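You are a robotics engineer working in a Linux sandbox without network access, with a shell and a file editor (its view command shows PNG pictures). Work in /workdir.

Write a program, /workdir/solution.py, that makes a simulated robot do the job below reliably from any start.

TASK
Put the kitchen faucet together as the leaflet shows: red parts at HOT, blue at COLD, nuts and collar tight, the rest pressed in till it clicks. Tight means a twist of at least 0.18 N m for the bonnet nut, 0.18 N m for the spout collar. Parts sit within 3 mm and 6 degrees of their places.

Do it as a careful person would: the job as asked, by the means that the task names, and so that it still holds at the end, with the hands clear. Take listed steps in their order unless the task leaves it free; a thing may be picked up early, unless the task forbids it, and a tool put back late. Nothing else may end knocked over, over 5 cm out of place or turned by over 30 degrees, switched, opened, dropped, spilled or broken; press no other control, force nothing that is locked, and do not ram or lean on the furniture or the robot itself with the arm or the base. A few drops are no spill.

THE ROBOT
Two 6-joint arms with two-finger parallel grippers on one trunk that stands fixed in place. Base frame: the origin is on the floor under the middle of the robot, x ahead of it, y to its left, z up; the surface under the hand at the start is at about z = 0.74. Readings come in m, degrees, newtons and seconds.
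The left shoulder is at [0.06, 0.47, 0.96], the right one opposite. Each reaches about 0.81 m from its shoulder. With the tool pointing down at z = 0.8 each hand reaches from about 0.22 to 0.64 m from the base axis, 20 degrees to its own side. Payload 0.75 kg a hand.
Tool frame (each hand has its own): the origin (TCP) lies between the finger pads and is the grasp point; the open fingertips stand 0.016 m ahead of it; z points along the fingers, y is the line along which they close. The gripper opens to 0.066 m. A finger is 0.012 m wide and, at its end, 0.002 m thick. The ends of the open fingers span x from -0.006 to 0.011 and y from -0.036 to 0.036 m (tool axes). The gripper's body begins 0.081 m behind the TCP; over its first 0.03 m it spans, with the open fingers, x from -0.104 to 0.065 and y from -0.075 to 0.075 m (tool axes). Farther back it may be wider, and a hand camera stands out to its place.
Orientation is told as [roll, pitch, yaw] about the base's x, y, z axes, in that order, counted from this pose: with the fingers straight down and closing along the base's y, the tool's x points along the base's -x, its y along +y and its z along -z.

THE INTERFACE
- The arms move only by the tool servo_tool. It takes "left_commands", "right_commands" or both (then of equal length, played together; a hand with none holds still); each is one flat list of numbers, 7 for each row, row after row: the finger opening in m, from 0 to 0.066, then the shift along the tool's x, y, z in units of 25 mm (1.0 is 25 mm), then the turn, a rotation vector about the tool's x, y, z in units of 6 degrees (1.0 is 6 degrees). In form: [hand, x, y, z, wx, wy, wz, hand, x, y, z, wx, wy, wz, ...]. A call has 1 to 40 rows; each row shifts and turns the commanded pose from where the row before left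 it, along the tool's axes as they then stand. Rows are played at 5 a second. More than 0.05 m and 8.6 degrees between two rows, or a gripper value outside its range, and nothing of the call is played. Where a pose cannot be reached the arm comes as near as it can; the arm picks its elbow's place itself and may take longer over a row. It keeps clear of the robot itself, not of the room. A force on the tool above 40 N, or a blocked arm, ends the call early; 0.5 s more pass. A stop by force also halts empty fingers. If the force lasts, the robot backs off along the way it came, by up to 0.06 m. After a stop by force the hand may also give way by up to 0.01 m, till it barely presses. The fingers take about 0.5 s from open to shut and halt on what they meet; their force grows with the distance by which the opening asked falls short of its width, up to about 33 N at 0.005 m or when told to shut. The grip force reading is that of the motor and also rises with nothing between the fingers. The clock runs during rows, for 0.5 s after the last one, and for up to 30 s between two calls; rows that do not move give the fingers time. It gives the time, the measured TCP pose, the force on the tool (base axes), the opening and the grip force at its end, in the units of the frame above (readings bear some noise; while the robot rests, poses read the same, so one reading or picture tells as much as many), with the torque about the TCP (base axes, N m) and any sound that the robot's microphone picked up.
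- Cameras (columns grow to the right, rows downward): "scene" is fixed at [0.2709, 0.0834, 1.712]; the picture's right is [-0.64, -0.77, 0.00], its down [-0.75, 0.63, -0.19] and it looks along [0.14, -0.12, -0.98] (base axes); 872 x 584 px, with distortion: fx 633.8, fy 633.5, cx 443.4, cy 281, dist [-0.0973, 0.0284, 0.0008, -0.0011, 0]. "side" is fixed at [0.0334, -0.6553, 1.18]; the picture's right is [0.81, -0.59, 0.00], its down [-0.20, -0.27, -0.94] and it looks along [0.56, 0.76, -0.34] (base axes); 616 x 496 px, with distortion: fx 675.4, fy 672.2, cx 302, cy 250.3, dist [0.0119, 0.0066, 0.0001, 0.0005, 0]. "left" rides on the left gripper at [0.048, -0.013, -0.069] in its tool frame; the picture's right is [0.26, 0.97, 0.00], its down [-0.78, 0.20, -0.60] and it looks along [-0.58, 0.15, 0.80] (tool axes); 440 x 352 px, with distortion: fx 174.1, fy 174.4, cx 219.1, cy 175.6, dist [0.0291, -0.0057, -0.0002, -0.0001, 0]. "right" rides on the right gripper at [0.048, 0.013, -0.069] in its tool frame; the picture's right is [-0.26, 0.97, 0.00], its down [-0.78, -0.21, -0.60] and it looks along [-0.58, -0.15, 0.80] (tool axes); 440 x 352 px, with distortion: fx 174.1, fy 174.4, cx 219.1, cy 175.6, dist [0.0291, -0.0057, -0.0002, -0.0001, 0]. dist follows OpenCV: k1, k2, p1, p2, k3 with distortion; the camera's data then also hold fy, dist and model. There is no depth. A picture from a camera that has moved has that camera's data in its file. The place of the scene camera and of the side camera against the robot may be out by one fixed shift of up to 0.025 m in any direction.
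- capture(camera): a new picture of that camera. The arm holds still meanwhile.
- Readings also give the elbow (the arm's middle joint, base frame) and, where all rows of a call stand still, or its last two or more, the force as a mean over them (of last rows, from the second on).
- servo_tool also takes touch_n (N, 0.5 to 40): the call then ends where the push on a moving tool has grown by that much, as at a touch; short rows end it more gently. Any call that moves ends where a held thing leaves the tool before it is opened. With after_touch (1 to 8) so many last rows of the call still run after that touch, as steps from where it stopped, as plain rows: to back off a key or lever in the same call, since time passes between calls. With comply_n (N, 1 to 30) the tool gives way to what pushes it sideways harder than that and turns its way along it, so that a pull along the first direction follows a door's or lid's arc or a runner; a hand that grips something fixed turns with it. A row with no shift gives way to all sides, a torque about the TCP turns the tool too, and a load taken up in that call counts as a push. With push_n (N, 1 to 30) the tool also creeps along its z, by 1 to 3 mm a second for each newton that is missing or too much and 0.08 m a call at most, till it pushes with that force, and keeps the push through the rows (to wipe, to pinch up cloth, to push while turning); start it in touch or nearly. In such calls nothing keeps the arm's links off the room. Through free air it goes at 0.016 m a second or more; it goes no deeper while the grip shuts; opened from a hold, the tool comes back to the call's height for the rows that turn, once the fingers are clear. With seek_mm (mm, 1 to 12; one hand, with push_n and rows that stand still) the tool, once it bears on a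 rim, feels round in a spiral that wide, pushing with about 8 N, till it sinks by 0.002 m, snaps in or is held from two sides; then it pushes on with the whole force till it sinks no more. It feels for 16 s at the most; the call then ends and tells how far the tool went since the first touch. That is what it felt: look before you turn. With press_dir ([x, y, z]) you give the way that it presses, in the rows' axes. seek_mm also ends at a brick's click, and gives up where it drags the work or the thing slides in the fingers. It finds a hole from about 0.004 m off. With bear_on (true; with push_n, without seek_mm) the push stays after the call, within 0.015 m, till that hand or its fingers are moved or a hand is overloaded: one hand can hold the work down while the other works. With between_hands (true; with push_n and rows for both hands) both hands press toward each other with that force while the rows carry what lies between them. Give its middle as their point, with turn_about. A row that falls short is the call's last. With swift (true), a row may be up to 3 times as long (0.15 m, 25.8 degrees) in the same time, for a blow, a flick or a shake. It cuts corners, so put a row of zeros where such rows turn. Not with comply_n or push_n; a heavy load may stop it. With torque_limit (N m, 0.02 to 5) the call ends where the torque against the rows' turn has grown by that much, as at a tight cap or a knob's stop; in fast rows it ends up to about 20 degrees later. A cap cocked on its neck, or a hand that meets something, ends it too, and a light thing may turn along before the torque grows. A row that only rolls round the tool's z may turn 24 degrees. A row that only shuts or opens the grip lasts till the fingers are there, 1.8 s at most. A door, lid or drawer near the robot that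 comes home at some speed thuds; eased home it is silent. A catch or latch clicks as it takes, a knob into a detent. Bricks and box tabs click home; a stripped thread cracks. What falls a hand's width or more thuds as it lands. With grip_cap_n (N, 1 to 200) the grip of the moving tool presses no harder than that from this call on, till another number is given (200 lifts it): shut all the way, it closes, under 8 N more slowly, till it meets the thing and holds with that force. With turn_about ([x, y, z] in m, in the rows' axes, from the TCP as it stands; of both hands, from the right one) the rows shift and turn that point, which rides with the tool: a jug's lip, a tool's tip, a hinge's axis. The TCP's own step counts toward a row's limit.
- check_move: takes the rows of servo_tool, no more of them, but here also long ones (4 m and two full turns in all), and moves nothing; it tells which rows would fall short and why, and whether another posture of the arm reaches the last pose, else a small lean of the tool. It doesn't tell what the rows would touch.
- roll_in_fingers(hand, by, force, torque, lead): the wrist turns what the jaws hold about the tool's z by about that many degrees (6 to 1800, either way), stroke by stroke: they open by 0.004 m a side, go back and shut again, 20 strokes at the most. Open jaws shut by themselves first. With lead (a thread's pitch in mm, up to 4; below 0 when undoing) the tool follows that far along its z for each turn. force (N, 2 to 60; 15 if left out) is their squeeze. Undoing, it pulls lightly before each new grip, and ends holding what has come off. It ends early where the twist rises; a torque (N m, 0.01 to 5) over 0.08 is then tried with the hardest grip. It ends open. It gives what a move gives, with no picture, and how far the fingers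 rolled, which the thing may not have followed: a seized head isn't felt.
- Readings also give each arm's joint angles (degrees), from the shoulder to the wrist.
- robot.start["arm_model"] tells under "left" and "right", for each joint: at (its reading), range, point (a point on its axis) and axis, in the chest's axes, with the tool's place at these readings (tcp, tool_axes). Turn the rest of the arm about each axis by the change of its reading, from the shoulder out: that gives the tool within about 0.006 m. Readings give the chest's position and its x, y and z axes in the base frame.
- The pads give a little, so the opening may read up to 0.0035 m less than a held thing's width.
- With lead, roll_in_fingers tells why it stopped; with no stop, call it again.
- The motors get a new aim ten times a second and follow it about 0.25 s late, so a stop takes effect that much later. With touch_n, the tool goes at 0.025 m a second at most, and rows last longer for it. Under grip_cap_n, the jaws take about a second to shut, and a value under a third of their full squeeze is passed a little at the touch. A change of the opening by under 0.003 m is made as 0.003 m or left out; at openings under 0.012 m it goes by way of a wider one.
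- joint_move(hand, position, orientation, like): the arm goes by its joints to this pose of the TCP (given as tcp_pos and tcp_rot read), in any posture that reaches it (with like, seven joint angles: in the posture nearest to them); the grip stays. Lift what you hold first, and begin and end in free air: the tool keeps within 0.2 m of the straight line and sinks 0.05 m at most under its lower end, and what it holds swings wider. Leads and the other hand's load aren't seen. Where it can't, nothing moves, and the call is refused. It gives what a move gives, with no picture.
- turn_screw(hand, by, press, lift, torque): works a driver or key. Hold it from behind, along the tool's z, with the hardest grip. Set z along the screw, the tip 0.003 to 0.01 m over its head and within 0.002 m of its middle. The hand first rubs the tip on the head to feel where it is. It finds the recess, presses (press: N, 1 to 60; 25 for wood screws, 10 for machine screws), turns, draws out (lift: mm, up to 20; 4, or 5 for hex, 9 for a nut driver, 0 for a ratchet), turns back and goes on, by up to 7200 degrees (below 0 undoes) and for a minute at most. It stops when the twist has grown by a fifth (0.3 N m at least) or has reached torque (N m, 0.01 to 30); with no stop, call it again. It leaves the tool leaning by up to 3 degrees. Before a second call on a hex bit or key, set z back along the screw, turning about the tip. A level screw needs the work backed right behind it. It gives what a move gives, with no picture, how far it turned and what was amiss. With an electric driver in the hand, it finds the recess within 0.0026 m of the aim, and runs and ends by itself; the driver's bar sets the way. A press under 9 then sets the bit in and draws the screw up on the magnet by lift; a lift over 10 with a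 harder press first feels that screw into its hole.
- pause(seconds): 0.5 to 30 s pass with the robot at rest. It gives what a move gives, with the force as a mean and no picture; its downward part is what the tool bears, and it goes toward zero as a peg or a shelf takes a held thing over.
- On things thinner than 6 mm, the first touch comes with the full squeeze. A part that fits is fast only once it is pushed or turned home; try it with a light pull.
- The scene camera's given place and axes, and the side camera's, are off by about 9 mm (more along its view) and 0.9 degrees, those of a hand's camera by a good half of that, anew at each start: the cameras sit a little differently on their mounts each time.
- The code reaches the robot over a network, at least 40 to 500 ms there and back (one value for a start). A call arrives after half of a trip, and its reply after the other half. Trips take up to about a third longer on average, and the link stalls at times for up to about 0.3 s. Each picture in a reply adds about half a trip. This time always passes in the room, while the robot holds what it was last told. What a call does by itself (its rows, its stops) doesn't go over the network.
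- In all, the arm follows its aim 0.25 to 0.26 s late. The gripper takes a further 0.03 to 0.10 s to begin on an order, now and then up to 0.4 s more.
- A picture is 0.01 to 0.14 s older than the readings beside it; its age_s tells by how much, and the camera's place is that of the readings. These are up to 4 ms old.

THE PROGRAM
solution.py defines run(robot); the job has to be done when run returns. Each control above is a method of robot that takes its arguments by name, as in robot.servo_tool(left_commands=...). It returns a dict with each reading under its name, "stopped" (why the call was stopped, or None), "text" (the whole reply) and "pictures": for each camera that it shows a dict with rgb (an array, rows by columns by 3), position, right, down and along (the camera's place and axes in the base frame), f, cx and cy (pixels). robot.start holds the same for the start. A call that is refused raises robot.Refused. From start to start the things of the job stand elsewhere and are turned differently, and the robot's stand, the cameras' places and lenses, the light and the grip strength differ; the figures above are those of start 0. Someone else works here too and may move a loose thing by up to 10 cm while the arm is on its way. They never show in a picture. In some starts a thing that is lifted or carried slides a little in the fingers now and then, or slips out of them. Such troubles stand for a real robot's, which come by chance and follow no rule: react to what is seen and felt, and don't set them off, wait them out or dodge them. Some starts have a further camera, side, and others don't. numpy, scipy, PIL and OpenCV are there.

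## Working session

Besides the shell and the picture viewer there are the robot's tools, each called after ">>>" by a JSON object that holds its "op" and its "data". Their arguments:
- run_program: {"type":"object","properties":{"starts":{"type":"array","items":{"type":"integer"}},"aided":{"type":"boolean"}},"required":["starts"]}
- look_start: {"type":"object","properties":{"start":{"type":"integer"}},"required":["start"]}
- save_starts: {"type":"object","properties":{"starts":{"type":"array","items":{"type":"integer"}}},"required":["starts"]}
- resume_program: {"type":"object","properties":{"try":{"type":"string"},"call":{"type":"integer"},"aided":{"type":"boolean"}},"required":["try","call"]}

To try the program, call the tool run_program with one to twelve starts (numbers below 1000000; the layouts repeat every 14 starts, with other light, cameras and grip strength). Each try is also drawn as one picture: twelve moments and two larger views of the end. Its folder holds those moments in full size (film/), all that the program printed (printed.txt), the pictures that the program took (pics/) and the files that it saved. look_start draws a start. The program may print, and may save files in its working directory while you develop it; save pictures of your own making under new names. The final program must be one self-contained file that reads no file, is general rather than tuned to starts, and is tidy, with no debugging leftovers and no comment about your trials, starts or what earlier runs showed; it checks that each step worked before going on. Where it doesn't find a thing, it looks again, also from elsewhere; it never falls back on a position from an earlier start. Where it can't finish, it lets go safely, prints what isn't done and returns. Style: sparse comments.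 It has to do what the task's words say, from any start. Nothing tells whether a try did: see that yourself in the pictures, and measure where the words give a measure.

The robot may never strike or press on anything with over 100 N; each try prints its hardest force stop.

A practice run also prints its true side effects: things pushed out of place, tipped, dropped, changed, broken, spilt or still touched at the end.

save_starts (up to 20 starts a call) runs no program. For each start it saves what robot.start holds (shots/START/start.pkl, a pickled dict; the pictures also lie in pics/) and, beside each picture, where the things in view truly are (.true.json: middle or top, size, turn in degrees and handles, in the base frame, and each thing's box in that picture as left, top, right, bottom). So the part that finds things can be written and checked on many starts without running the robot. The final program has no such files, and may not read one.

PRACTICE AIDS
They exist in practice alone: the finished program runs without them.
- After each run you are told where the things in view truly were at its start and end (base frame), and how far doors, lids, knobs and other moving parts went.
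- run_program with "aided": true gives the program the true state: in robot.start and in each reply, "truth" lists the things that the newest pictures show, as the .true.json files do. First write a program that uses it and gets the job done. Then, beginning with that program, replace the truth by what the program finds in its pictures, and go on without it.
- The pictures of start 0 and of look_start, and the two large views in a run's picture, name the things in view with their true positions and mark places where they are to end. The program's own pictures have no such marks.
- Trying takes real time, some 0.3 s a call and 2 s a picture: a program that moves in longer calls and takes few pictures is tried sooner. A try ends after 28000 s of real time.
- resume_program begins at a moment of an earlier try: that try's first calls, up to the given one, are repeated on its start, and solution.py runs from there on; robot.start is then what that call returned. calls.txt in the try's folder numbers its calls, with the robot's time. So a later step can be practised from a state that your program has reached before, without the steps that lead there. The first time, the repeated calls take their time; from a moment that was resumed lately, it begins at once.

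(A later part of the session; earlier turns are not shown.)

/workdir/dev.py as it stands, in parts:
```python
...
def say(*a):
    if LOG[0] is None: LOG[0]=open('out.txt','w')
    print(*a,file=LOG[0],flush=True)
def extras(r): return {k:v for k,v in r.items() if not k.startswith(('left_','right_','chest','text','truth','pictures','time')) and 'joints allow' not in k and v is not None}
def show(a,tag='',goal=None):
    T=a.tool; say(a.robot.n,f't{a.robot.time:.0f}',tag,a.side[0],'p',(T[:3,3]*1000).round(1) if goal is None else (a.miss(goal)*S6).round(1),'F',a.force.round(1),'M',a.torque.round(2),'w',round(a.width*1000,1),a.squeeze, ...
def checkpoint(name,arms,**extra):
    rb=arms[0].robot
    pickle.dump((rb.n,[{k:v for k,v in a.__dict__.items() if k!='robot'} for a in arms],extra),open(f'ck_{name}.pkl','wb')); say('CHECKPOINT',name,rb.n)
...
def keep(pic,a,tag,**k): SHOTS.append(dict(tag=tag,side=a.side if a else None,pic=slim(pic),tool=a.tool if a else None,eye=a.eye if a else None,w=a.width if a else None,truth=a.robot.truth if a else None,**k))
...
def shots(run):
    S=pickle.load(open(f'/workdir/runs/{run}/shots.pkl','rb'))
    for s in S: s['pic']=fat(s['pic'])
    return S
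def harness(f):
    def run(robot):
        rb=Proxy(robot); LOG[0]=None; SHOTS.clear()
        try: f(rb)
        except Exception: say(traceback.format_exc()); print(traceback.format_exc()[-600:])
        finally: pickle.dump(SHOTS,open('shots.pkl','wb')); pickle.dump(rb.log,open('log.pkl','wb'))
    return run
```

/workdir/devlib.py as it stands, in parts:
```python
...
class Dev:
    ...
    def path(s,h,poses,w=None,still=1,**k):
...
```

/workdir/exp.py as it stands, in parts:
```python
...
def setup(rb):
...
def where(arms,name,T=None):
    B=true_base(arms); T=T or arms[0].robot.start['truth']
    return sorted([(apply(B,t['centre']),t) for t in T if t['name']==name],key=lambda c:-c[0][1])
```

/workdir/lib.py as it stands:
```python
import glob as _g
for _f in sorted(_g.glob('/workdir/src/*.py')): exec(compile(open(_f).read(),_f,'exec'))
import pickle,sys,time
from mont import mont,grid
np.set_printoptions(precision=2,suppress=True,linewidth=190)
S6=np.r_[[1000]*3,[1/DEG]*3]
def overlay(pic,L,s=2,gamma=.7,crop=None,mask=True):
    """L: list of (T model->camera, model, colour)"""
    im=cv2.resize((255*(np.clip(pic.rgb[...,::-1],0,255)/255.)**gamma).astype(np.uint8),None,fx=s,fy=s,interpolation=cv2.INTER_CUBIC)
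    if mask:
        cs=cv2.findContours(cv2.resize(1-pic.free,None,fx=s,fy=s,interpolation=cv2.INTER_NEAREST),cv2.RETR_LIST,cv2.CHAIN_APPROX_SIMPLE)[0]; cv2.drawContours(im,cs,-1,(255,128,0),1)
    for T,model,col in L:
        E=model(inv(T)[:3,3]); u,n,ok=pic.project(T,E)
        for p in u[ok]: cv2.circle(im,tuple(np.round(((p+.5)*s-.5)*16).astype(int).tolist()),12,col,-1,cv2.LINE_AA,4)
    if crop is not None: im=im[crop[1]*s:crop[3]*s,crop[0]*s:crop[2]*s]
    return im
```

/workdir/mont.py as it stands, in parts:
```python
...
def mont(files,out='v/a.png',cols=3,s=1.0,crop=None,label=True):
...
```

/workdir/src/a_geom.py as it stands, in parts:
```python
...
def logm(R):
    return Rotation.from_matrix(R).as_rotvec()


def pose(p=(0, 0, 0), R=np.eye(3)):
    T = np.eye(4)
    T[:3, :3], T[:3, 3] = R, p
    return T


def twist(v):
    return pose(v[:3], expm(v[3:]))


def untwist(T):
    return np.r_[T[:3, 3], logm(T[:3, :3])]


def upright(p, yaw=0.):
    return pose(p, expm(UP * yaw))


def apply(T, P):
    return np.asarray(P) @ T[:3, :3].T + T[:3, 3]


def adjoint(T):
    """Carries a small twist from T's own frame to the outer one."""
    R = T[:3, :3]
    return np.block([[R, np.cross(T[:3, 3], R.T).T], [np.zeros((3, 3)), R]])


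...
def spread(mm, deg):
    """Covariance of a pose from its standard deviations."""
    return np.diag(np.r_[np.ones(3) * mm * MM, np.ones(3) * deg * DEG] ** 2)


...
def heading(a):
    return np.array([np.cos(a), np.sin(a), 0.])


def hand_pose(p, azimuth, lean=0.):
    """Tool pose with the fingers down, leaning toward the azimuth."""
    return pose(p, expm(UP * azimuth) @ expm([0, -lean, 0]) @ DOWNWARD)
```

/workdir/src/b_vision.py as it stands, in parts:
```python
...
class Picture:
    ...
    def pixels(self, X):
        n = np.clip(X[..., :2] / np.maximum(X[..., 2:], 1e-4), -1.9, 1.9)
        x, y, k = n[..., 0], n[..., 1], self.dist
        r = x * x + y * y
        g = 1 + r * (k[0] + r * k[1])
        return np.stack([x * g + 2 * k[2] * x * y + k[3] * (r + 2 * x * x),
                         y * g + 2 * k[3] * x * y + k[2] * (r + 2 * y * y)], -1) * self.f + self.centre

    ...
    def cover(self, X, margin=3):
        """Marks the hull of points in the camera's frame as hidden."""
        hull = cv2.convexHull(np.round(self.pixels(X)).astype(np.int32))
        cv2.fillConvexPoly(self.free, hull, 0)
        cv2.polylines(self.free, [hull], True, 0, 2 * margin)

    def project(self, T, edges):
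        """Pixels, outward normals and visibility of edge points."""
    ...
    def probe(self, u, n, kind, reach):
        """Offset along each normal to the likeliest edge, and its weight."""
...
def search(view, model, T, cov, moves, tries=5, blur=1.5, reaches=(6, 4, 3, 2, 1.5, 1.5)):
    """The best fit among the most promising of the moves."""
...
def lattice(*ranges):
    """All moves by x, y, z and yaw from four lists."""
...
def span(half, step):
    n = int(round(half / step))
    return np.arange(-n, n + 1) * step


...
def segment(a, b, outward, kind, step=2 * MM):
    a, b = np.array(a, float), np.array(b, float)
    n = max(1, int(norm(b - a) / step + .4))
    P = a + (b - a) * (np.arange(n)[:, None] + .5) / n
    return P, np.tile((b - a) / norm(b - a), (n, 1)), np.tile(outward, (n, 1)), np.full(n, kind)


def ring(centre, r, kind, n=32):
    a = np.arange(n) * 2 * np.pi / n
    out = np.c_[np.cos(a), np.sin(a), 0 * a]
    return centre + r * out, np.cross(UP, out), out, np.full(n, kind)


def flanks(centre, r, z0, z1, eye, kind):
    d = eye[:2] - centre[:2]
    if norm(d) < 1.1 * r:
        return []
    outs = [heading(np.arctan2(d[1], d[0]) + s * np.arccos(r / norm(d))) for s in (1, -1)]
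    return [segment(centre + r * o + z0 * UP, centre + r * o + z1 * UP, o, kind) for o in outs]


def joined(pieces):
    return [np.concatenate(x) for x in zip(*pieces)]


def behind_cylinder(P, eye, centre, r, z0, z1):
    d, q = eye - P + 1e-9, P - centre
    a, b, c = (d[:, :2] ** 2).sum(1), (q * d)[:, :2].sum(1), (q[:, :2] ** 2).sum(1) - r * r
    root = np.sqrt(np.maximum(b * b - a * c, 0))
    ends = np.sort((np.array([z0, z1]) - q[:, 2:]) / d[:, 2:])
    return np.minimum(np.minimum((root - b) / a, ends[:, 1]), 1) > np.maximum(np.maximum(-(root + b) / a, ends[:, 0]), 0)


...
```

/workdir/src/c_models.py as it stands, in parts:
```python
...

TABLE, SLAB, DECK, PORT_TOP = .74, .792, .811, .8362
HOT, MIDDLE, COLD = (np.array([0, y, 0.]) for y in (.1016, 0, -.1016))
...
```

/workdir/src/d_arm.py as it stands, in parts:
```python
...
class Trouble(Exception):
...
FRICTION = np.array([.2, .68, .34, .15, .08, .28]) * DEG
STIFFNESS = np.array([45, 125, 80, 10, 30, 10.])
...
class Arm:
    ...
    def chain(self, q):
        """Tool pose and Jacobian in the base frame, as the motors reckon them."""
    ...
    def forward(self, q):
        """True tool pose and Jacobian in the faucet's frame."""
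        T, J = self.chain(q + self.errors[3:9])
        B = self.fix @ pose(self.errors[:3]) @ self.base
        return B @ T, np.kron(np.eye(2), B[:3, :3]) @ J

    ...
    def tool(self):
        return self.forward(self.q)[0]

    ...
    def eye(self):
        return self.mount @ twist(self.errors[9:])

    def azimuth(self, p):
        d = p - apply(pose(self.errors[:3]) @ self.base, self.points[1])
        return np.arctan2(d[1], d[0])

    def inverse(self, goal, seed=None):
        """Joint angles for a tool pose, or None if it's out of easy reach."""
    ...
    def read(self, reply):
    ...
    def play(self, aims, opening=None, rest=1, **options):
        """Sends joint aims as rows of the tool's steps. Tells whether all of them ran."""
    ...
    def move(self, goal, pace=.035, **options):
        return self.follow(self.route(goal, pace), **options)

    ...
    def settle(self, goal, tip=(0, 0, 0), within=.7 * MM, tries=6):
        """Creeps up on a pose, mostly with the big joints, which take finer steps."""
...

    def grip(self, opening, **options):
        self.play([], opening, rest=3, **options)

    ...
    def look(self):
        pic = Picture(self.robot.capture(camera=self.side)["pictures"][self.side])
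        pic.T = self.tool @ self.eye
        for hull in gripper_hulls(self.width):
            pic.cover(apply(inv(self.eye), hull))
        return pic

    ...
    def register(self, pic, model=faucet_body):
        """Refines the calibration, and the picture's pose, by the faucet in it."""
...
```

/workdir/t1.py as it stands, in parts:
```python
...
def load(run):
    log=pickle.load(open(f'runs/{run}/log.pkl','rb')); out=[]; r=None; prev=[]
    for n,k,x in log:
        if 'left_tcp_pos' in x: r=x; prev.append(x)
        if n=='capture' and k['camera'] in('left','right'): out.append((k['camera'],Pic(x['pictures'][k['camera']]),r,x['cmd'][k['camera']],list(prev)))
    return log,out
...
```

View /workdir/v/a.png

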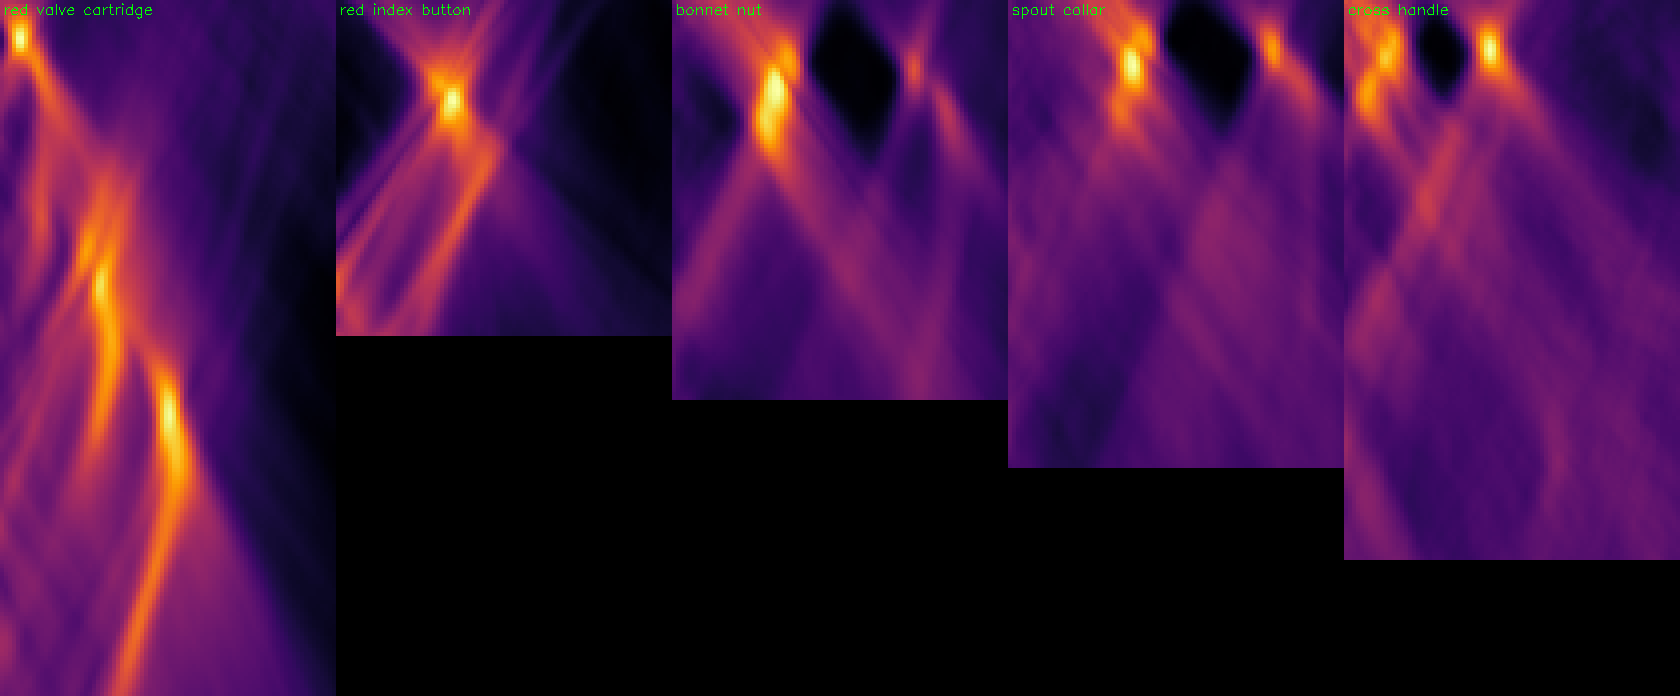

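```bash
cd /workdir; rm -f v/*.png; cat >> src/c_models.py <<'E'


class Turned:
    """A round part: sections (radius, from, to, kind) and further rims (radius, height, kind), in mm from its foot."""

    def __init__(self, name, sections, rims=()):
        self.name = name
        self.sections = [(r * MM, z0 * MM, z1 * MM, kind) for r, z0, z1, kind in sections]
        self.rims = [(r * MM, z * MM, kind) for r, z, kind in rims]
        self.radius, self.height = (max(s[i] for s in self.sections) for i in (0, 2))

    def pieces(self, eye):
        for r, z0, z1, kind in self.sections:
            yield from flanks(np.zeros(3), r, z0, z1, eye, kind)
            for z in (z0, z1):
                rim = ring(z * UP, r, kind, 32)
                rim[3][(rim[2] @ eye > r) == (z == z1)] = ANY
                yield rim
        for r, z, kind in self.rims:
            yield ring(z * UP, r, kind, 32)

    def hides(self, P, eye):
        return np.any([behind_cylinder(P, eye, np.zeros(3), r - .3 * MM, z0, z1 - .3 * MM)
                       for r, z0, z1, _ in self.sections], 0)

    def hulls(self):
        return [np.r_[ring(z0 * UP, r, 0, 12)[0], ring(z1 * UP, r, 0, 12)[0]] for r, z0, z1, _ in self.sections]

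    def __call__(self, eye):
        edges = joined(self.pieces(eye))
        seen = ~self.hides(edges[0], eye)
        return [e[seen] for e in edges]
E
cat > t18.py <<'E'
from dev import *
def fitshape(make,g,keys,groups,its=(3,3,2,2,1.5,1.5,1.5)):
    """groups: list of dict(views=[(pic,cam)],T,cov)"""
    for G in groups: G['x']=np.zeros(6)
    g0=dict(g)
    for reach in its:
        A=np.eye(len(keys))*1.; B=np.array([g[k]-g0[k] for k in keys])*1.
        for G in groups:
            R=[];JY=[];JG=[];W=[]
            for pic,cam in G['views']:
                Tc=inv(cam)@G['T']; eye=inv(Tc@twist(G['x']))[:3,3]; m=make(g); E=joined(m.pieces(eye)); u,n,ok=pic.project(Tc@twist(G['x']),E); ok&=~m.hides(E[0],eye)
                if ok.sum()<8: continue
                u,n=u[ok],n[ok]; off,wt=pic.probe(u,n,E[3][ok],reach); tg=u+n*off[:,None]
                f=lambda x,P:((pic.pixels(apply(Tc@twist(x),P[ok]))-tg)*n).sum(1)
                r=f(G['x'],E[0])
                try: jg=np.stack([(f(G['x'],joined(make({**g,k:g[k]+1e-5}).pieces(eye))[0])-r)/1e-5 for k in keys],1)
                except IndexError: continue
                R.append(r); W.append(wt/(1+(r/max(.5,reach/3))**2)**2); JG.append(jg); JY.append(np.stack([(f(G['x']+e*1e-6,E[0])-r)/1e-6 for e in np.eye(6)],1))
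            r,w,JG,JY=map(np.concatenate,(R,W,JG,JY)); G['q']=(w*(abs(r)<.8)).mean(); P=inv(G['cov'])
            Hp=inv(JY.T@(JY*w[:,None])+P); Cc=JG.T@(JY*w[:,None]); by=JY.T@(w*r)+P@G['x']; G['tmp']=(Hp,Cc,by)
            A+=JG.T@(JG*w[:,None])-Cc@Hp@Cc.T; B+=JG.T@(w*r)-Cc@Hp@by
        dx=-solve(A,B)
        for k,x in zip(keys,dx): g[k]+=x
        for G in groups: Hp,Cc,by=G['tmp']; G['x']=G['x']-Hp@(by+Cc.T@dx)
    print({k:round(float(g[k]),2) for k in keys},'sd',np.sqrt(np.diag(inv(A))),[round(float(G['q']),2) for G in groups])
    return make(g)
def crop(pic,T,m,half=40,s=4):
    c=pic.pixels(apply(T,UP*m.height*.6)).astype(int); c=np.clip(c,half,[pic.free.shape[1]-half,pic.free.shape[0]-half]); return overlay(pic,[(T,m,(0,255,0))],s,.6,(c[0]-half,c[1]-half,c[0]+half,c[1]+half),mask=False)
if __name__=='__main__':
  S=shots('006_start0'); AX=pickle.load(open('axes006.pkl','rb')); ims=[]
  D={'red valve cartridge':(.7452,lambda g:Turned('',[(g['r0'],14,g['z0'],BRASS),(g['r1'],g['z0'],g['z1'],BRASS),(g['r2'],g['z1'],g['z2'],RED),(g['r3'],g['z2'],g['z3'],BRASS)],[(g['r0'],g['b1'],ANY),(g['r0'],g['b2'],ANY)]),dict(r0=10,z0=24.8,r1=12.5,z1=27.8,r2=8.3,z2=39,r3=3.7,z3=55.7,b1=16,b2=19)),
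   'red index button':(.7542,lambda g:Turned('',[(g['r0'],g['z0'],g['z1'],RED)]),dict(r0=9.3,z0=5.5,z1=13.5)),
   'bonnet nut':(.7412,lambda g:Turned('',[(g['r0'],g['z0'],g['z1'],BRASS)],[(g['r1'],g['z2'],ANY),(g['r2'],g['z3'],ANY)]),dict(r0=19,z0=1,z1=16,r1=17,z2=18.2,r2=8.5,z3=17)),
   'spout collar':(.7412,lambda g:Turned('',[(g['r0'],g['z0'],g['z1'],ANY)],[(g['r1'],g['z2'],ANY),(g['r2'],g['z3'],ANY)]),dict(r0=20.5,z0=1,z1=23,r1=18.5,z2=25,r2=9.75,z3=23.8)),
   'cross handle':(.7412,lambda g:Turned('',[(g['r0'],26,g['z1'],ANY)],[(g['r1'],g['z2'],ANY)]),dict(r0=11,z1=32,r1=4.5,z2=31.3))}
  for nm,(z,make,g) in D.items():
    V=[s for s in S if s['tag'] in(nm,nm+' open')]; G=dict(views=[(s['pic'],s['pic'].T) for s in V],T=pose(AX[nm]+z*UP),cov=spread([1,1,.02],[.02]*3))
    m=fitshape(make,g,list(g),[G]); T=G['T']@twist(G['x'])
    ims+=[crop(V[i]['pic'],inv(V[i]['pic'].T)@T,m) for i in(0,1,2,-3,-1)]
  mont(ims,cols=5)
E
python3 t18.py
```

```text
Traceback (most recent call last):
  File "/workdir/t18.py", line 38, in <module>
    m=fitshape(make,g,list(g),[G]); T=G['T']@twist(G['x'])
  File "/workdir/t18.py", line 19, in fitshape
    r,w,JG,JY=map(np.concatenate,(R,W,JG,JY)); G['q']=(w*(abs(r)<.8)).mean(); P=inv(G['cov'])
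    ^^^^^^^^^
ValueError: need at least one array to concatenate
```

View /workdir/v/a.png

```text
The path /workdir/v/a.png does not exist. Please provide a valid path.
```

```bash
cd /workdir; sed -i 's/n = max(1, int(norm(b - a) \/ step + .4))/n = max(1, int(norm(b - a) \/ step + .437))/' src/b_vision.py; python3 t18.py
```

```text
{'r0': 10.81, 'z0': 25.32, 'r1': 12.43, 'z1': 28.44, 'r2': 8.01, 'z2': 37.86, 'r3': 3.2, 'z3': 56.24, 'b1': 15.03, 'b2': 19.72} sd [0.09 0.54 0.05 0.22 0.05 0.2  0.05 0.14 0.65 0.72] [0.39]
{'r0': 8.93, 'z0': 4.92, 'z1': 13.98} sd [0.07 0.41 0.26] [0.44]
{'r0': 18.87, 'z0': 1.24, 'z1': 15.58, 'r1': 17.0, 'z2': 18.28, 'r2': 8.55, 'z3': 16.72} sd [0.06 0.51 0.21 0.06 0.16 0.06 0.16] [0.4]
{'r0': 20.42, 'z0': 0.81, 'z1': 22.57, 'r1': 18.45, 'z2': 25.14, 'r2': 9.72, 'z3': 23.95} sd [0.05 0.66 0.2  0.06 0.15 0.06 0.15] [0.35]
{'r0': 11.01, 'z1': 32.15, 'r1': 4.5, 'z2': 31.3} sd [0.05 0.16 1.   1.  ] [0.38]
```

View /workdir/v/a.png

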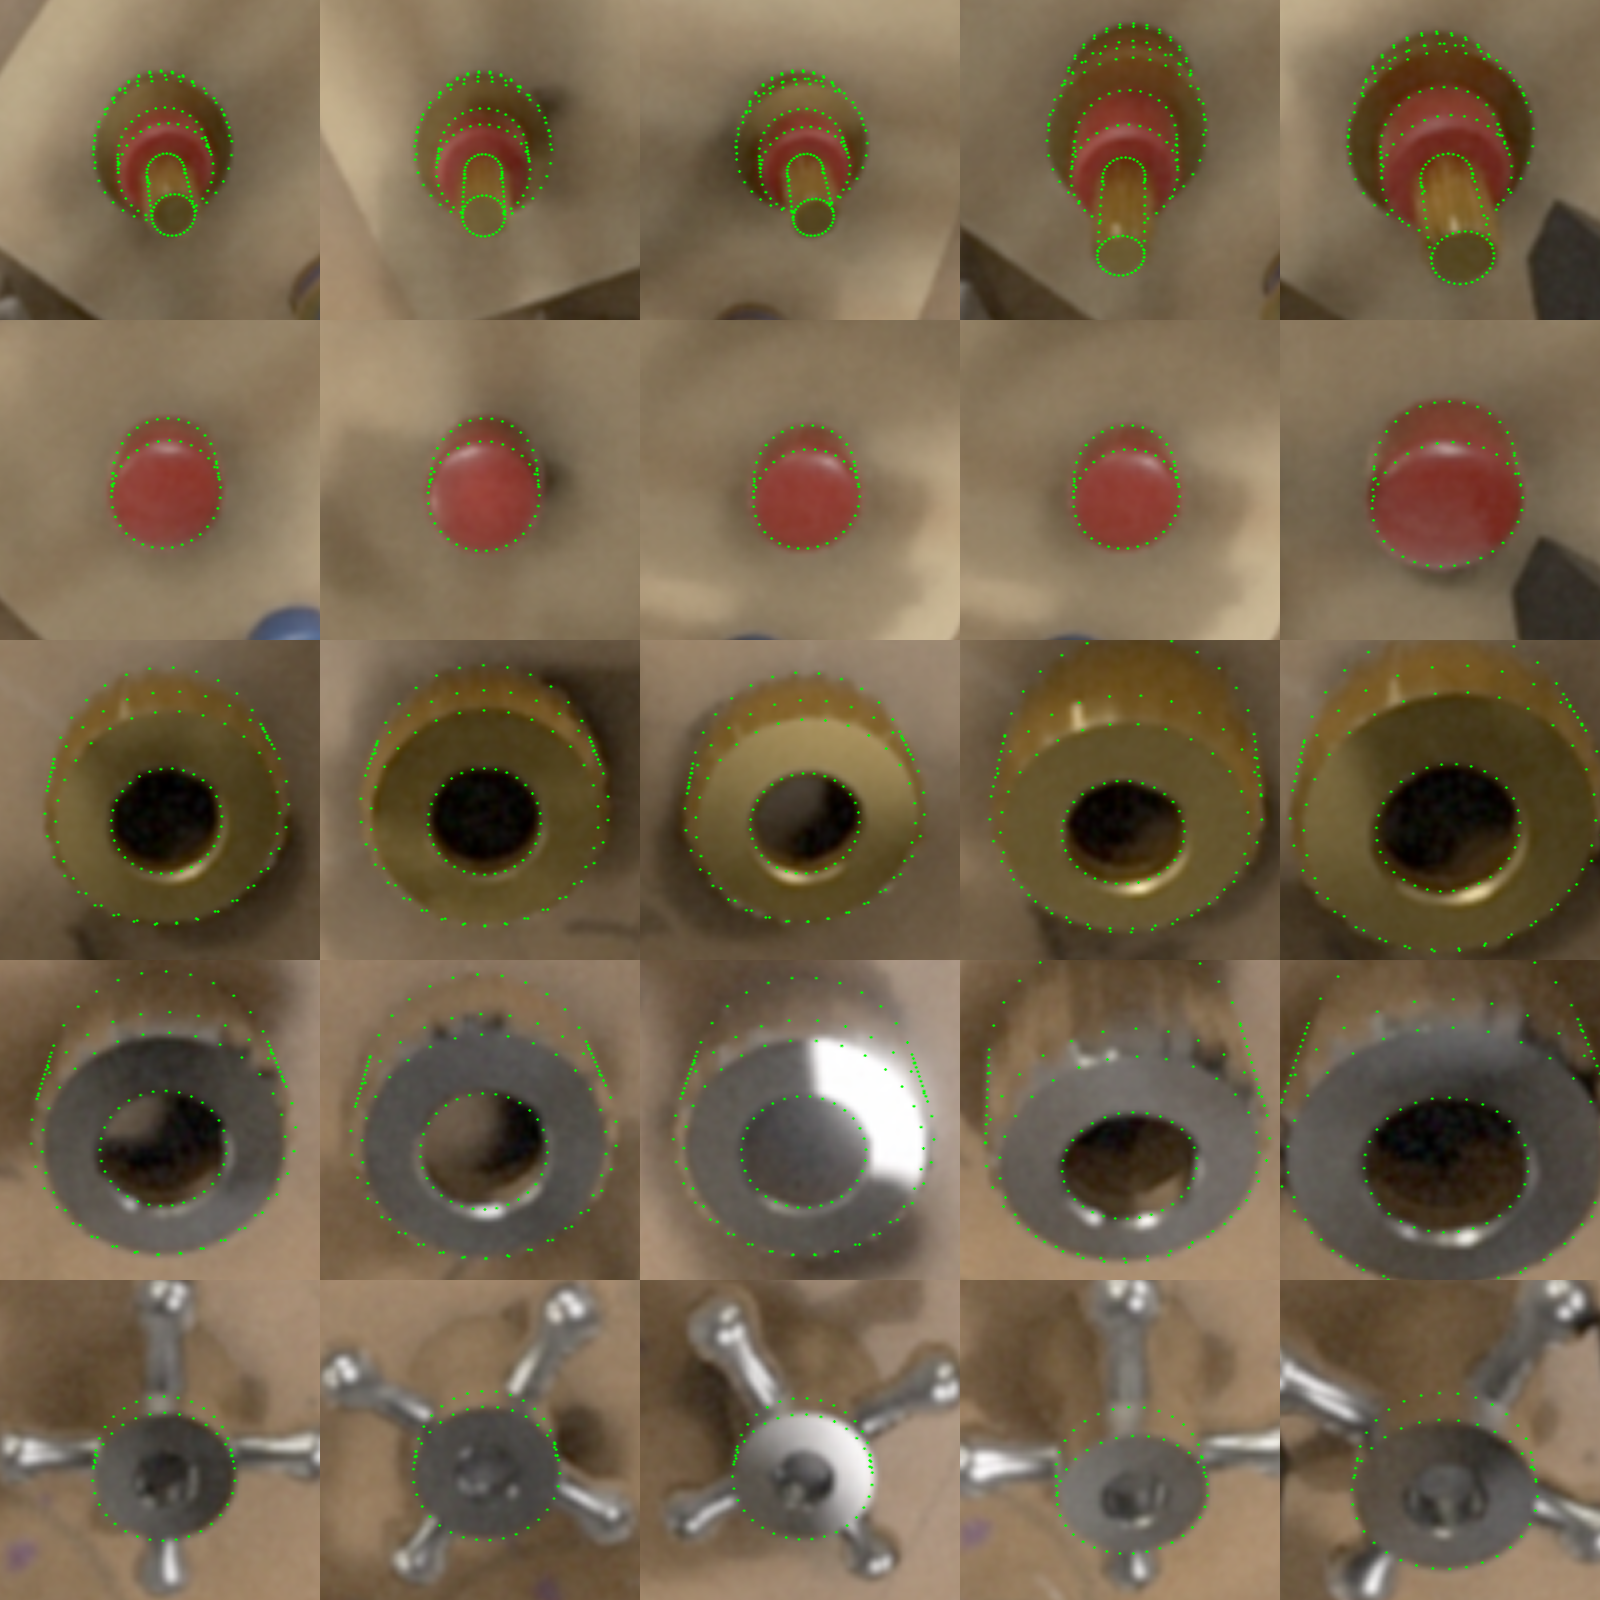

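```bash
cd /workdir; rm -f v/*.png; python3 - <<'E'
s=open('src/c_models.py').read()
s=s[:s.index('class Turned')]
s=s.replace("TABLE, SLAB, DECK, PORT_TOP = .74, .792, .811, .8362","TABLE, SLAB, DECK, PORT_TOP = .74, .7908, .8098, .835")
s+='''NEAR, ROUND, FAR = 1, 0, -1


class Part:
    """A round part, in mm from its foot: solids (radius, from, to), rims (radius, height, kind, side)
    and walls (radius, from, to, kind)."""

    def __init__(self, name, solids, rims, walls=()):
        self.name, self.solids = name, np.array(solids) * MM
        self.rims = [(r * MM, z * MM, kind, side) for r, z, kind, side in rims]
        self.walls = [(r * MM, z0 * MM, z1 * MM, kind) for r, z0, z1, kind in walls]
        self.radius, _, self.height = self.solids.max(0)

    def pieces(self, eye):
        for r, z, kind, side in self.rims:
            rim = ring(z * UP, r, kind, 16 + 2 * int(r / MM))
            yield [e[side * (rim[2] @ eye - r) >= 0] for e in rim]
        for r, z0, z1, kind in self.walls:
            yield from flanks(np.zeros(3), r, z0, z1, eye, kind)

    def hides(self, P, eye):
        return np.any([behind_cylinder(P, eye, np.zeros(3), r - .5 * MM, z0, z1 - 1.5 * MM) for r, z0, z1 in self.solids], 0)

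    def hulls(self):
        return [np.r_[ring(z0 * UP, r, 0, 12)[0], ring(z1 * UP, r, 0, 12)[0]] for r, z0, z1 in self.solids]

    def __call__(self, eye):
        edges = joined(self.pieces(eye))
        seen = ~self.hides(edges[0], eye)
        return [e[seen] for e in edges]


class Handle(Part):
    def balls(self):
        return [23.7 * MM * heading(a) + 22 * MM * UP for a in np.arange(4) * np.pi / 2]

    def pieces(self, eye):
        yield from super().pieces(eye)
        for ball in self.balls():
            out = ball * [1, 1, 0] / norm(ball[:2])
            across = np.cross(out, eye - ball) / norm(np.cross(out, eye - ball))
            for side in (across, -across):
                yield segment(ball - .012 * out + .0028 * side, ball - .005 * out + .0028 * side, side, GREY, 1.5 * MM)
            along = np.cross(eye - ball, across) / norm(eye - ball)
            a = np.radians(np.arange(-120, 121, 24))[:, None]
            rim = np.cos(a) * along + np.sin(a) * across
            yield ball + .0048 * rim, np.cos(a) * across - np.sin(a) * along, rim, np.full(len(a), GREY)

    def hulls(self):
        cube = np.array(list(itertools.product((-.005, .005), repeat=3)))
        return super().hulls() + [np.r_[ball + cube, ball * [0, 0, 1] + cube] for ball in self.balls()]


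def cartridge(name, colour):
    return Part(name, [(10, 0, 25), (12.45, 25, 28), (8.2, 28, 40), (3.9, 40, 56)],
                [(3.25, 56, ANY, ROUND), (8, 38.4, colour, FAR), (8.2, 28, colour, NEAR), (3.9, 40, ANY, NEAR),
                 (12.45, 28, ANY, ROUND), (12.45, 25, ANY, NEAR)],
                [(3.9, 41, 55, ANY), (8.2, 29, 38, colour), (10, 15, 24, ANY)])


def button(name, colour):
    return Part(name, [(3.5, 0, 5), (9.3, 5, 15)], [(9, 14, colour, FAR), (9, 5, colour, NEAR)], [(9.1, 6, 13, colour)])


RED_CARTRIDGE, BLUE_CARTRIDGE = cartridge("red cartridge", RED), cartridge("blue cartridge", BLUE)
RED_BUTTON, BLUE_BUTTON = button("red button", RED), button("blue button", BLUE)
NUT = Part("bonnet nut", [(17, 16, 18.2), (18.9, 0, 16)],
           [(17, 18.2, ANY, ROUND), (8.55, 16.8, ANY, ROUND), (18.9, 1.2, BRASS, NEAR)], [(18.9, 2, 15, BRASS)])
COLLAR = Part("spout collar", [(18.5, 23, 25.1), (20.4, 0, 23)], [(18.45, 25.1, GREY, ROUND), (9.72, 23.95, ANY, ROUND)])
HANDLE = Handle("cross handle", [(14.5, 0, 6), (11, 6, 32.1)], [(11, 32.1, GREY, ROUND), (4.5, 31.3, ANY, ROUND)])
BUSHING = Part("spout bushing", [(12, 0, 20), (13.3, 20, 29)],
               [(13, 29, WHITE, ROUND), (9.2, 29, ANY, ROUND), (13.3, 20, ANY, NEAR)], [(13.3, 21, 28, ANY)])
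'''
open('src/c_models.py','w').write(s)
s=open('src/d_arm.py').read()
s=s.replace('''    def grip(self''','''    def bear(self, goal, force, tip=(0, 0, 0), moment=(0, 0, 0), **options):
        """Aims at a pose and leans on the joints so that a point of the tool pushes with a force."""
        q = self.inverse(goal, self.q)
        if q is None:
            raise Trouble(f"the {self.side} hand can't reach {goal[:3, 3].round(3)}")
        T, J = self.forward(q)
        torque = J.T @ np.r_[force, moment + np.cross(T[:3, :3] @ tip, force)]
        aim = q - self.sag - self.drift + FRICTION * self.rub + torque / STIFFNESS
        n = int(norm(self.chain(aim)[0][:3, 3] - self.chain(self.aim)[0][:3, 3]) / .008) + 1
        return self.play(list(np.linspace(self.aim, aim, n + 1)[1:]), **options)

    def grip(self''')
open('src/d_arm.py','w').write(s)
E
cat >> exp.py <<'E'
def locate(a,part,p,wide=.012,yaw=None):
    pic=a.look(); a.register(pic); T=upright(p,yaw or 0)
    f=search((pic,pic.T),part,T,spread([2,2,.3],[.3,.3,.01 if yaw is None else 5]),lattice(span(wide,.001),span(wide,.001),[0],[0] if yaw is None else span(12*DEG,4*DEG)),3,blur=1,reaches=(3,2,1.5,1.5))
    say('locate',part.name,round(f.quality,2),(f.T[:3,3]-p)*1000); keep(pic,a,'locate',part=part.name,T=f.T); return f.T
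def inspect(a,part,held,tag='held'):
    pic=a.look(); R=np.kron(np.eye(2),held[:3,:3]); cov=R.T@spread([1.5,.3,.7],[1,2,1 if part is HANDLE else .3])@R; C=adjoint(inv(held)@pose([.003,0,.011],held[:3,:3])); cov=C@cov@C.T
    f=Fit([(pic,a.eye)],part,held,cov); say('held',round(f.quality,2),(untwist(f.T@inv(held))*S6).round(1),'foot',f.T[:3,3]*1000,'sd',np.sqrt(np.diag(f.cov))*S6)
    keep(pic,a,tag,part=part.name,held=f.T)
    for H in part.hulls(): pic.cover(apply(inv(a.eye)@f.T,H))
    return f.T,pic
PAD=np.array([.0034,0,.011])
def pick(a,part,p,gz,az,lean,w,yaw=None):
    """gz: height of pad centre over foot"""
    G=lambda p:hand_pose(p+gz*UP,az,lean)@pose(-PAD)
    a.move(pose(UP*.09)@G(p),opening=w); a.move(pose(UP*(part.height-gz+.015))@G(p)); T=locate(a,part,p,yaw=yaw); g=G(T[:3,3])
    a.move(g,pace=.012); a.settle(g,PAD,1*MM); show(a,'at',g); T=locate(a,part,T[:3,3],.002,yaw=None if yaw is None else logm(T[:3,:3])[2]); a.grip(0); show(a,'grip',g)
    held=inv(a.tool)@T; held[1,3]=0
    a.move(pose(UP*.035)@a.tool,pace=.01); held,_=inspect(a,part,held); a.move(pose(UP*(.93-a.tool[2,3]))@a.tool)
    return held
def aimed(a,held,p,az):
    """tool pose that puts the part's foot upright at p with the tool's heading az"""
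    T=inv(held); y=T[:3,1]; return upright(p,az+np.pi/2-np.arctan2(y[1],y[0]))@T
def foot(a,held,tag,port):
    T=a.tool@held; say(a.robot.n,f't{a.robot.time:.0f}',tag,'foot',((T[:3,3]-port)*1000).round(1),'tilt',np.degrees(T[:2,2]).round(1),'F',a.force.round(1),'M',a.torque.round(2),'w',round(a.width*1000,1),'lag',np.degrees(a.q-a.aim).round(1),extras(a.reply) or '')
E
cat > solution.py <<'E'
import sys; sys.path.insert(0,'/workdir')
from exp import *
def main(rb):
    arms=setup(rb); L,R=arms; checkpoint('cal',arms)
    a=L; c,t=where(arms,'red valve cartridge')[0]; p=c*[1,1,0]+UP*.744; lean=10*DEG
    held=pick(a,RED_CARTRIDGE,p,.0345,a.azimuth(p),lean,.04)
    port=HOT+UP*PORT_TOP; az=a.azimuth(port)
    a.move(aimed(a,held,port+UP*.04,az)); a.move(aimed(a,held,port+UP*.012,az),pace=.01)
    held,pic=inspect(a,RED_CARTRIDGE,held); say(a.register(pic),untwist(a.fix)*S6); keep(pic,a,'hover',held=held)
    g=aimed(a,held,port+UP*.004,az); a.move(g,pace=.004); say(a.settle(g,held[:3,3],.5*MM,10)); foot(a,held,'hover',port); checkpoint('hover',arms,held=held)
    for z in(2,0,-2,-4,-7,-10,-14,-18,-22,-25):
        a.move(aimed(a,held,port+UP*z*MM,az),free=False,rest=2); foot(a,held,f'z{z}',port)
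    for F in(3,6,9,12,15,20,25,30,35):
        z=(a.tool@held)[2,3]-port[2]
        ok=a.bear(aimed(a,held,port+UP*z,az),-UP*F,held[:3,3],rest=3); foot(a,held,f'F{F}',port)
        if not ok: break
    inspect(a,RED_CARTRIDGE,held,'pressed')
    a.bear(a.tool,UP*0,rest=2); foot(a,held,'eased',port); a.grip(.04); a.move(pose(UP*.06)@a.tool); locate(a,RED_CARTRIDGE,port-UP*.025)
    say([t for t in rb.truth if t['name']=='red valve cartridge'])
run=harness(main)
E
```

```text
(no output)
```

>>> {"op": "run_program", "data": {"starts": [0], "aided": true}}

```text
start 0: the program ran to its end; ended at 126 s after 86 calls; force stops 1, the hardest at 41 N; side effects: none; picture: runs/007_start0/film.png
truly, at the start (base frame, m): red valve cartridge middle [0.429, 0.197, 0.772], turned -62.0 degrees; blue valve cartridge middle [0.478, 0.223, 0.772], turned -62.0 degrees; spout bushing middle [0.423, -0.247, 0.778], turned -91.0 degrees; bonnet nut middle [0.29, 0.197, 0.749], turned -89.0 degrees; bonnet nut middle [0.347, 0.052, 0.749], turned -88.0 degrees; cross handle middle [0.415, 0.003, 0.756], turned -98.0 degrees; cross handle middle [0.362, -0.123, 0.756], turned -56.0 degrees; red index button middle [0.522, 0.247, 0.76], turned -62.0 degrees; blue index button middle [0.562, 0.268, 0.76], turned -62.0 degrees; spout collar middle [0.289, -0.029, 0.752], turned -75.0 degrees; gooseneck spout middle [0.518, -0.215, 0.852], turned -91.0 degrees; cartridge board middle [0.493, 0.232, 0.749], turned -62.0 degrees; spout board middle [0.499, -0.232, 0.762], turned -91.0 degrees
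truly, at the end (base frame, m): red valve cartridge middle [0.51, 0.102, 0.838], turned -62.0 degrees; blue valve cartridge middle [0.477, 0.224, 0.772], turned -62.0 degrees; spout bushing middle [0.423, -0.247, 0.778], turned -91.0 degrees; bonnet nut middle [0.29, 0.197, 0.749], turned -89.0 degrees; bonnet nut middle [0.347, 0.052, 0.749], turned -88.0 degrees; cross handle middle [0.415, 0.003, 0.756], turned -98.0 degrees; cross handle middle [0.362, -0.123, 0.756], turned -56.0 degrees; red index button middle [0.521, 0.247, 0.76], turned -62.0 degrees; blue index button middle [0.561, 0.269, 0.76], turned -62.0 degrees; spout collar middle [0.289, -0.029, 0.752], turned -75.0 degrees; gooseneck spout middle [0.518, -0.215, 0.852], turned -91.0 degrees; cartridge board middle [0.493, 0.232, 0.749], turned -62.0 degrees; faucet leaflet middle [0.769, 0.073, 0.873], turned -80.0 degrees; spout board middle [0.499, -0.232, 0.762], turned -91.0 degrees; wall plate middle [0.803, 0.438, 0.951], turned -90.0 degrees; wall plate middle [0.803, 0.438, 0.957], turned -89.0 degrees
```

```bash
cd /workdir; cat > o.sh <<'E'
d=$(ls -d runs/* | tail -1); [ -n "$2" ] && d=runs/$2; echo $d; sed 's/  */ /g; s/\[ /[/g; s/ \]/]/g' $d/out.txt | tail -n +${1:-1} | cut -c1-${W:-260}
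E
sh o.sh 22
```

```text
runs/007_start0
locate red cartridge 0.72 [-3.08 6.54 -0.04]
46 t79 at l p [0.1 -0.2 0.2 0. 0.2 0.3] F [0.9 -1.5 2.3] M [0.09 0.09 0.] w 40.1 0.1 lag [0.4 0.3 0.4 -0.2 -0.3 0.3] 
locate red cartridge 0.71 [-0.28 0.07 0.16]
48 t81 grip l p [-0.1 -0.3 0.4 0.1 0.1 0.4] F [-0.3 -0.8 3.4] M [0.02 -0.01 0.03] w 14.6 33.0 lag [0.3 0.3 0.4 -0.1 -0.3 0.1] 
held 0.65 [0.2 0.1 -0.2 0.1 -0.3 -0.] foot [9.53 -0.03 44.27] sd [0.46 0.37 0.48 0.52 0.87 0.32]
held 0.65 [-0.1 -0.1 0. -0.2 0.8 0.] foot [10.05 0.08 44.13] sd [0.41 0.39 0.48 0.6 0.81 0.31]
True [-0.46 -0.2 -0.05 -0.01 0.02 0.]
False
65 t100 hover foot [1.5 -1.1 5.5] tilt [-0.2 0.4] F [-5.6 5.5 0.1] M [0.04 0.1 -0.07] w 14.6 lag [0.3 0.4 0.9 -0. 0. -0.1] 
CHECKPOINT hover 65
66 t102 z2 foot [1. 1. 1.2] tilt [0. -0.2] F [0.1 -0.1 2.] M [-0.13 -0.05 0.06] w 14.6 lag [-0.2 0.6 -0. 0.2 0.2 0.2] 
67 t103 z0 foot [-0.5 2. -1.] tilt [0.2 -0.4] F [4.4 -2.7 -1.7] M [-0.08 -0.07 -0.11] w 14.6 lag [-0.2 1.8 0.2 -0.2 0.4 -0.2] 
68 t104 z-2 foot [0.7 0.9 -0.9] tilt [-0.1 -0.2] F [7. -5.3 0.] M [0.05 0.1 -0.09] w 14.6 lag [-0.2 1.5 -0. -0.2 0.4 -0.2] 
69 t105 z-4 foot [-0.8 0.5 -5.] tilt [0. -0.1] F [1.1 -0.3 1.8] M [-0.1 -0.06 -0.05] w 14.6 lag [-0.1 0.3 0.5 -0.1 -0.1 -0.2] 
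70 t106 z-7 foot [-1.1 0.6 -8.4] tilt [0.2 -0.3] F [-6.7 5.6 0.6] M [0.04 -0.04 0.04] w 14.6 lag [0.1 0.5 0.4 -0.1 0.3 -0.2] 
71 t108 z-10 foot [-0.7 0.4 -10.9] tilt [0.2 -0.3] F [0.9 -1.2 2.2] M [0.08 0.11 -0.07] w 14.6 lag [0.3 0.5 0. -0.1 0.4 -0.1] 
72 t109 z-14 foot [-0.8 0.7 -14.2] tilt [0.1 -0.2] F [1.5 -1.9 2.9] M [0.04 0.13 -0.05] w 14.6 lag [0.3 0.4 0.2 -0.1 0.3 -0.2] 
73 t110 z-18 foot [-0.7 0.6 -18.8] tilt [0.1 -0.2] F [1.2 -1.7 2.9] M [0.06 0.11 -0.05] w 14.6 lag [0.3 0.3 0.4 -0.1 0.1 -0.1] 
74 t111 z-22 foot [-0.5 0.5 -22.7] tilt [0.1 -0.2] F [1.2 -1.7 2.8] M [0.08 0.08 -0.08] w 14.6 lag [0.3 0.4 0.3 -0.1 0.1 -0.1] 
75 t112 z-25 foot [-0.2 0.7 -24.6] tilt [0. -0.2] F [1.9 -1.5 4.7] M [0.14 0.22 -0.06] w 14.6 lag [0.3 0.3 0.2 -0.1 0.2 -0.] 
76 t114 F3 foot [0.1 0.5 -25.1] tilt [-0. -0.1] F [0.5 -1. 10.4] M [-0.06 -0.09 -0.12] w 14.3 lag [0.3 -0.4 -0.4 -0.1 -0.2 -0.] 
77 t116 F6 foot [0.3 0.2 -25.] tilt [-0.3 0.2] F [4.7 -4.5 16.4] M [-0.1 -0.11 -0.08] w 14.3 lag [0.3 -1.5 -0.6 -0.1 -1. 0.] 
78 t117 F9 foot [0.5 -0. -25.2] tilt [-0.3 0.2] F [7.8 -7. 23.7] M [0.14 0.29 -0.11] w 14.3 lag [0.3 -2.3 -1.3 -0.1 -1.3 0.] 
79 t119 F12 foot [0.5 -0. -25.3] tilt [-0.3 0.2] F [0.1 0. 26.9] M [-0.18 -0.13 -0.08] w 14.3 lag [0.3 -3.1 -2. -0.1 -1.4 0.] 
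80 t120 F15 foot [0.5 0.1 -25.7] tilt [-0.3 0.2] F [7.5 -5.9 32.9] M [0.13 0.31 -0.05] w 14.3 lag [0.2 -3.8 -2.7 -0. -1.6 -0.] 
81 t122 F20 foot [0. 0.4 -24.8] tilt [-0.2 0.1] F [-8.9 7. -0.7] M [-0.08 -0.14 -0.03] w 14.3 lag [0.1 1.2 0.7 0.1 0. 0.2] {'stopped': 'stopped in row 4 (left hand): the force on the tool passed its limit at 41 N (the readings are from after the stop); the com
held 0.67 [-0.3 0.1 -0.1 0.3 0.6 -0.] foot [10.15 -0.11 43.94] sd [0.43 0.38 0.47 0.56 0.85 0.32]
83 t123 eased foot [-0. 0.3 -24.7] tilt [-0.2 0.1] F [-7.6 6.7 -1.] M [-0.04 -0.13 -0.01] w 14.3 lag [0.1 1.2 0.6 0.1 0.1 0.2] {'stops so far': '1, the hardest at 41 N'}
locate red cartridge 0.68 [0.39 0.19 -0.]
[{'name': 'red valve cartridge', 'centre': [0.51, 0.102, 0.838], 'size': [0.025, 0.025, 0.056], 'yaw': -62.0, 'tilt': 0, 'foot_top_z': [0.81, 0.866]}]
```

```bash
cd /workdir; grep F20 runs/007_start0/out.txt | cut -c150-; python3 - <<'E'
from dev import *
log=pickle.load(open('runs/007_start0/log.pkl','rb'))
ks={}
for n,name,k,r in log:
    for a,b in r.items(): ks.setdefault(a,n)
print(ks)
E
tail -8 runs/007_start0/calls.txt; cat runs/007_start0/printed.txt | head
```

```text
ped in row 4 (left hand): the force on the tool passed its limit at 41 N (the readings are from after the stop); the commanded pose is now the measured one', 'stops so far': '1, the hardest at 41 N', 'stopped in row 4 (left hand)': 'the force on the tool passed its limit at 41 N (the readings are from after the stop); the commanded pose is now the measured one'}
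{'stopped': 1, 'time': 1, 'left_tcp_pos': 1, 'left_tcp_rot': 1, 'left_force': 1, 'left_wrist_torque': 1, 'left_width': 1, 'left_gripper_force': 1, 'left_joint angles': 1, 'left_elbow': 1, 'right_tcp_pos': 1, 'right_tcp_rot': 1, 'right_force': 1, 'right_wrist_torque': 1, 'right_width': 1, 'right_gripper_force': 1, 'right_joint angles': 1, 'right_elbow': 1, 'chest position': 1, 'chest axes': 1, 'truth': 1, 'taken': 3, "left joints allow a turn about the tool's z of": 4, "right joints allow a turn about the tool's z of": 23, 'left_mean force': 48, 'right_mean force': 48, 'stops so far': 81, 'stopped in row 4 (left hand)': 81}
79 118.9 s servo_tool
80 120.5 s servo_tool
81 121.8 s servo_tool
82 121.9 s capture
83 123.1 s servo_tool
84 124.5 s servo_tool
85 125.9 s servo_tool
86 126.0 s capture
```

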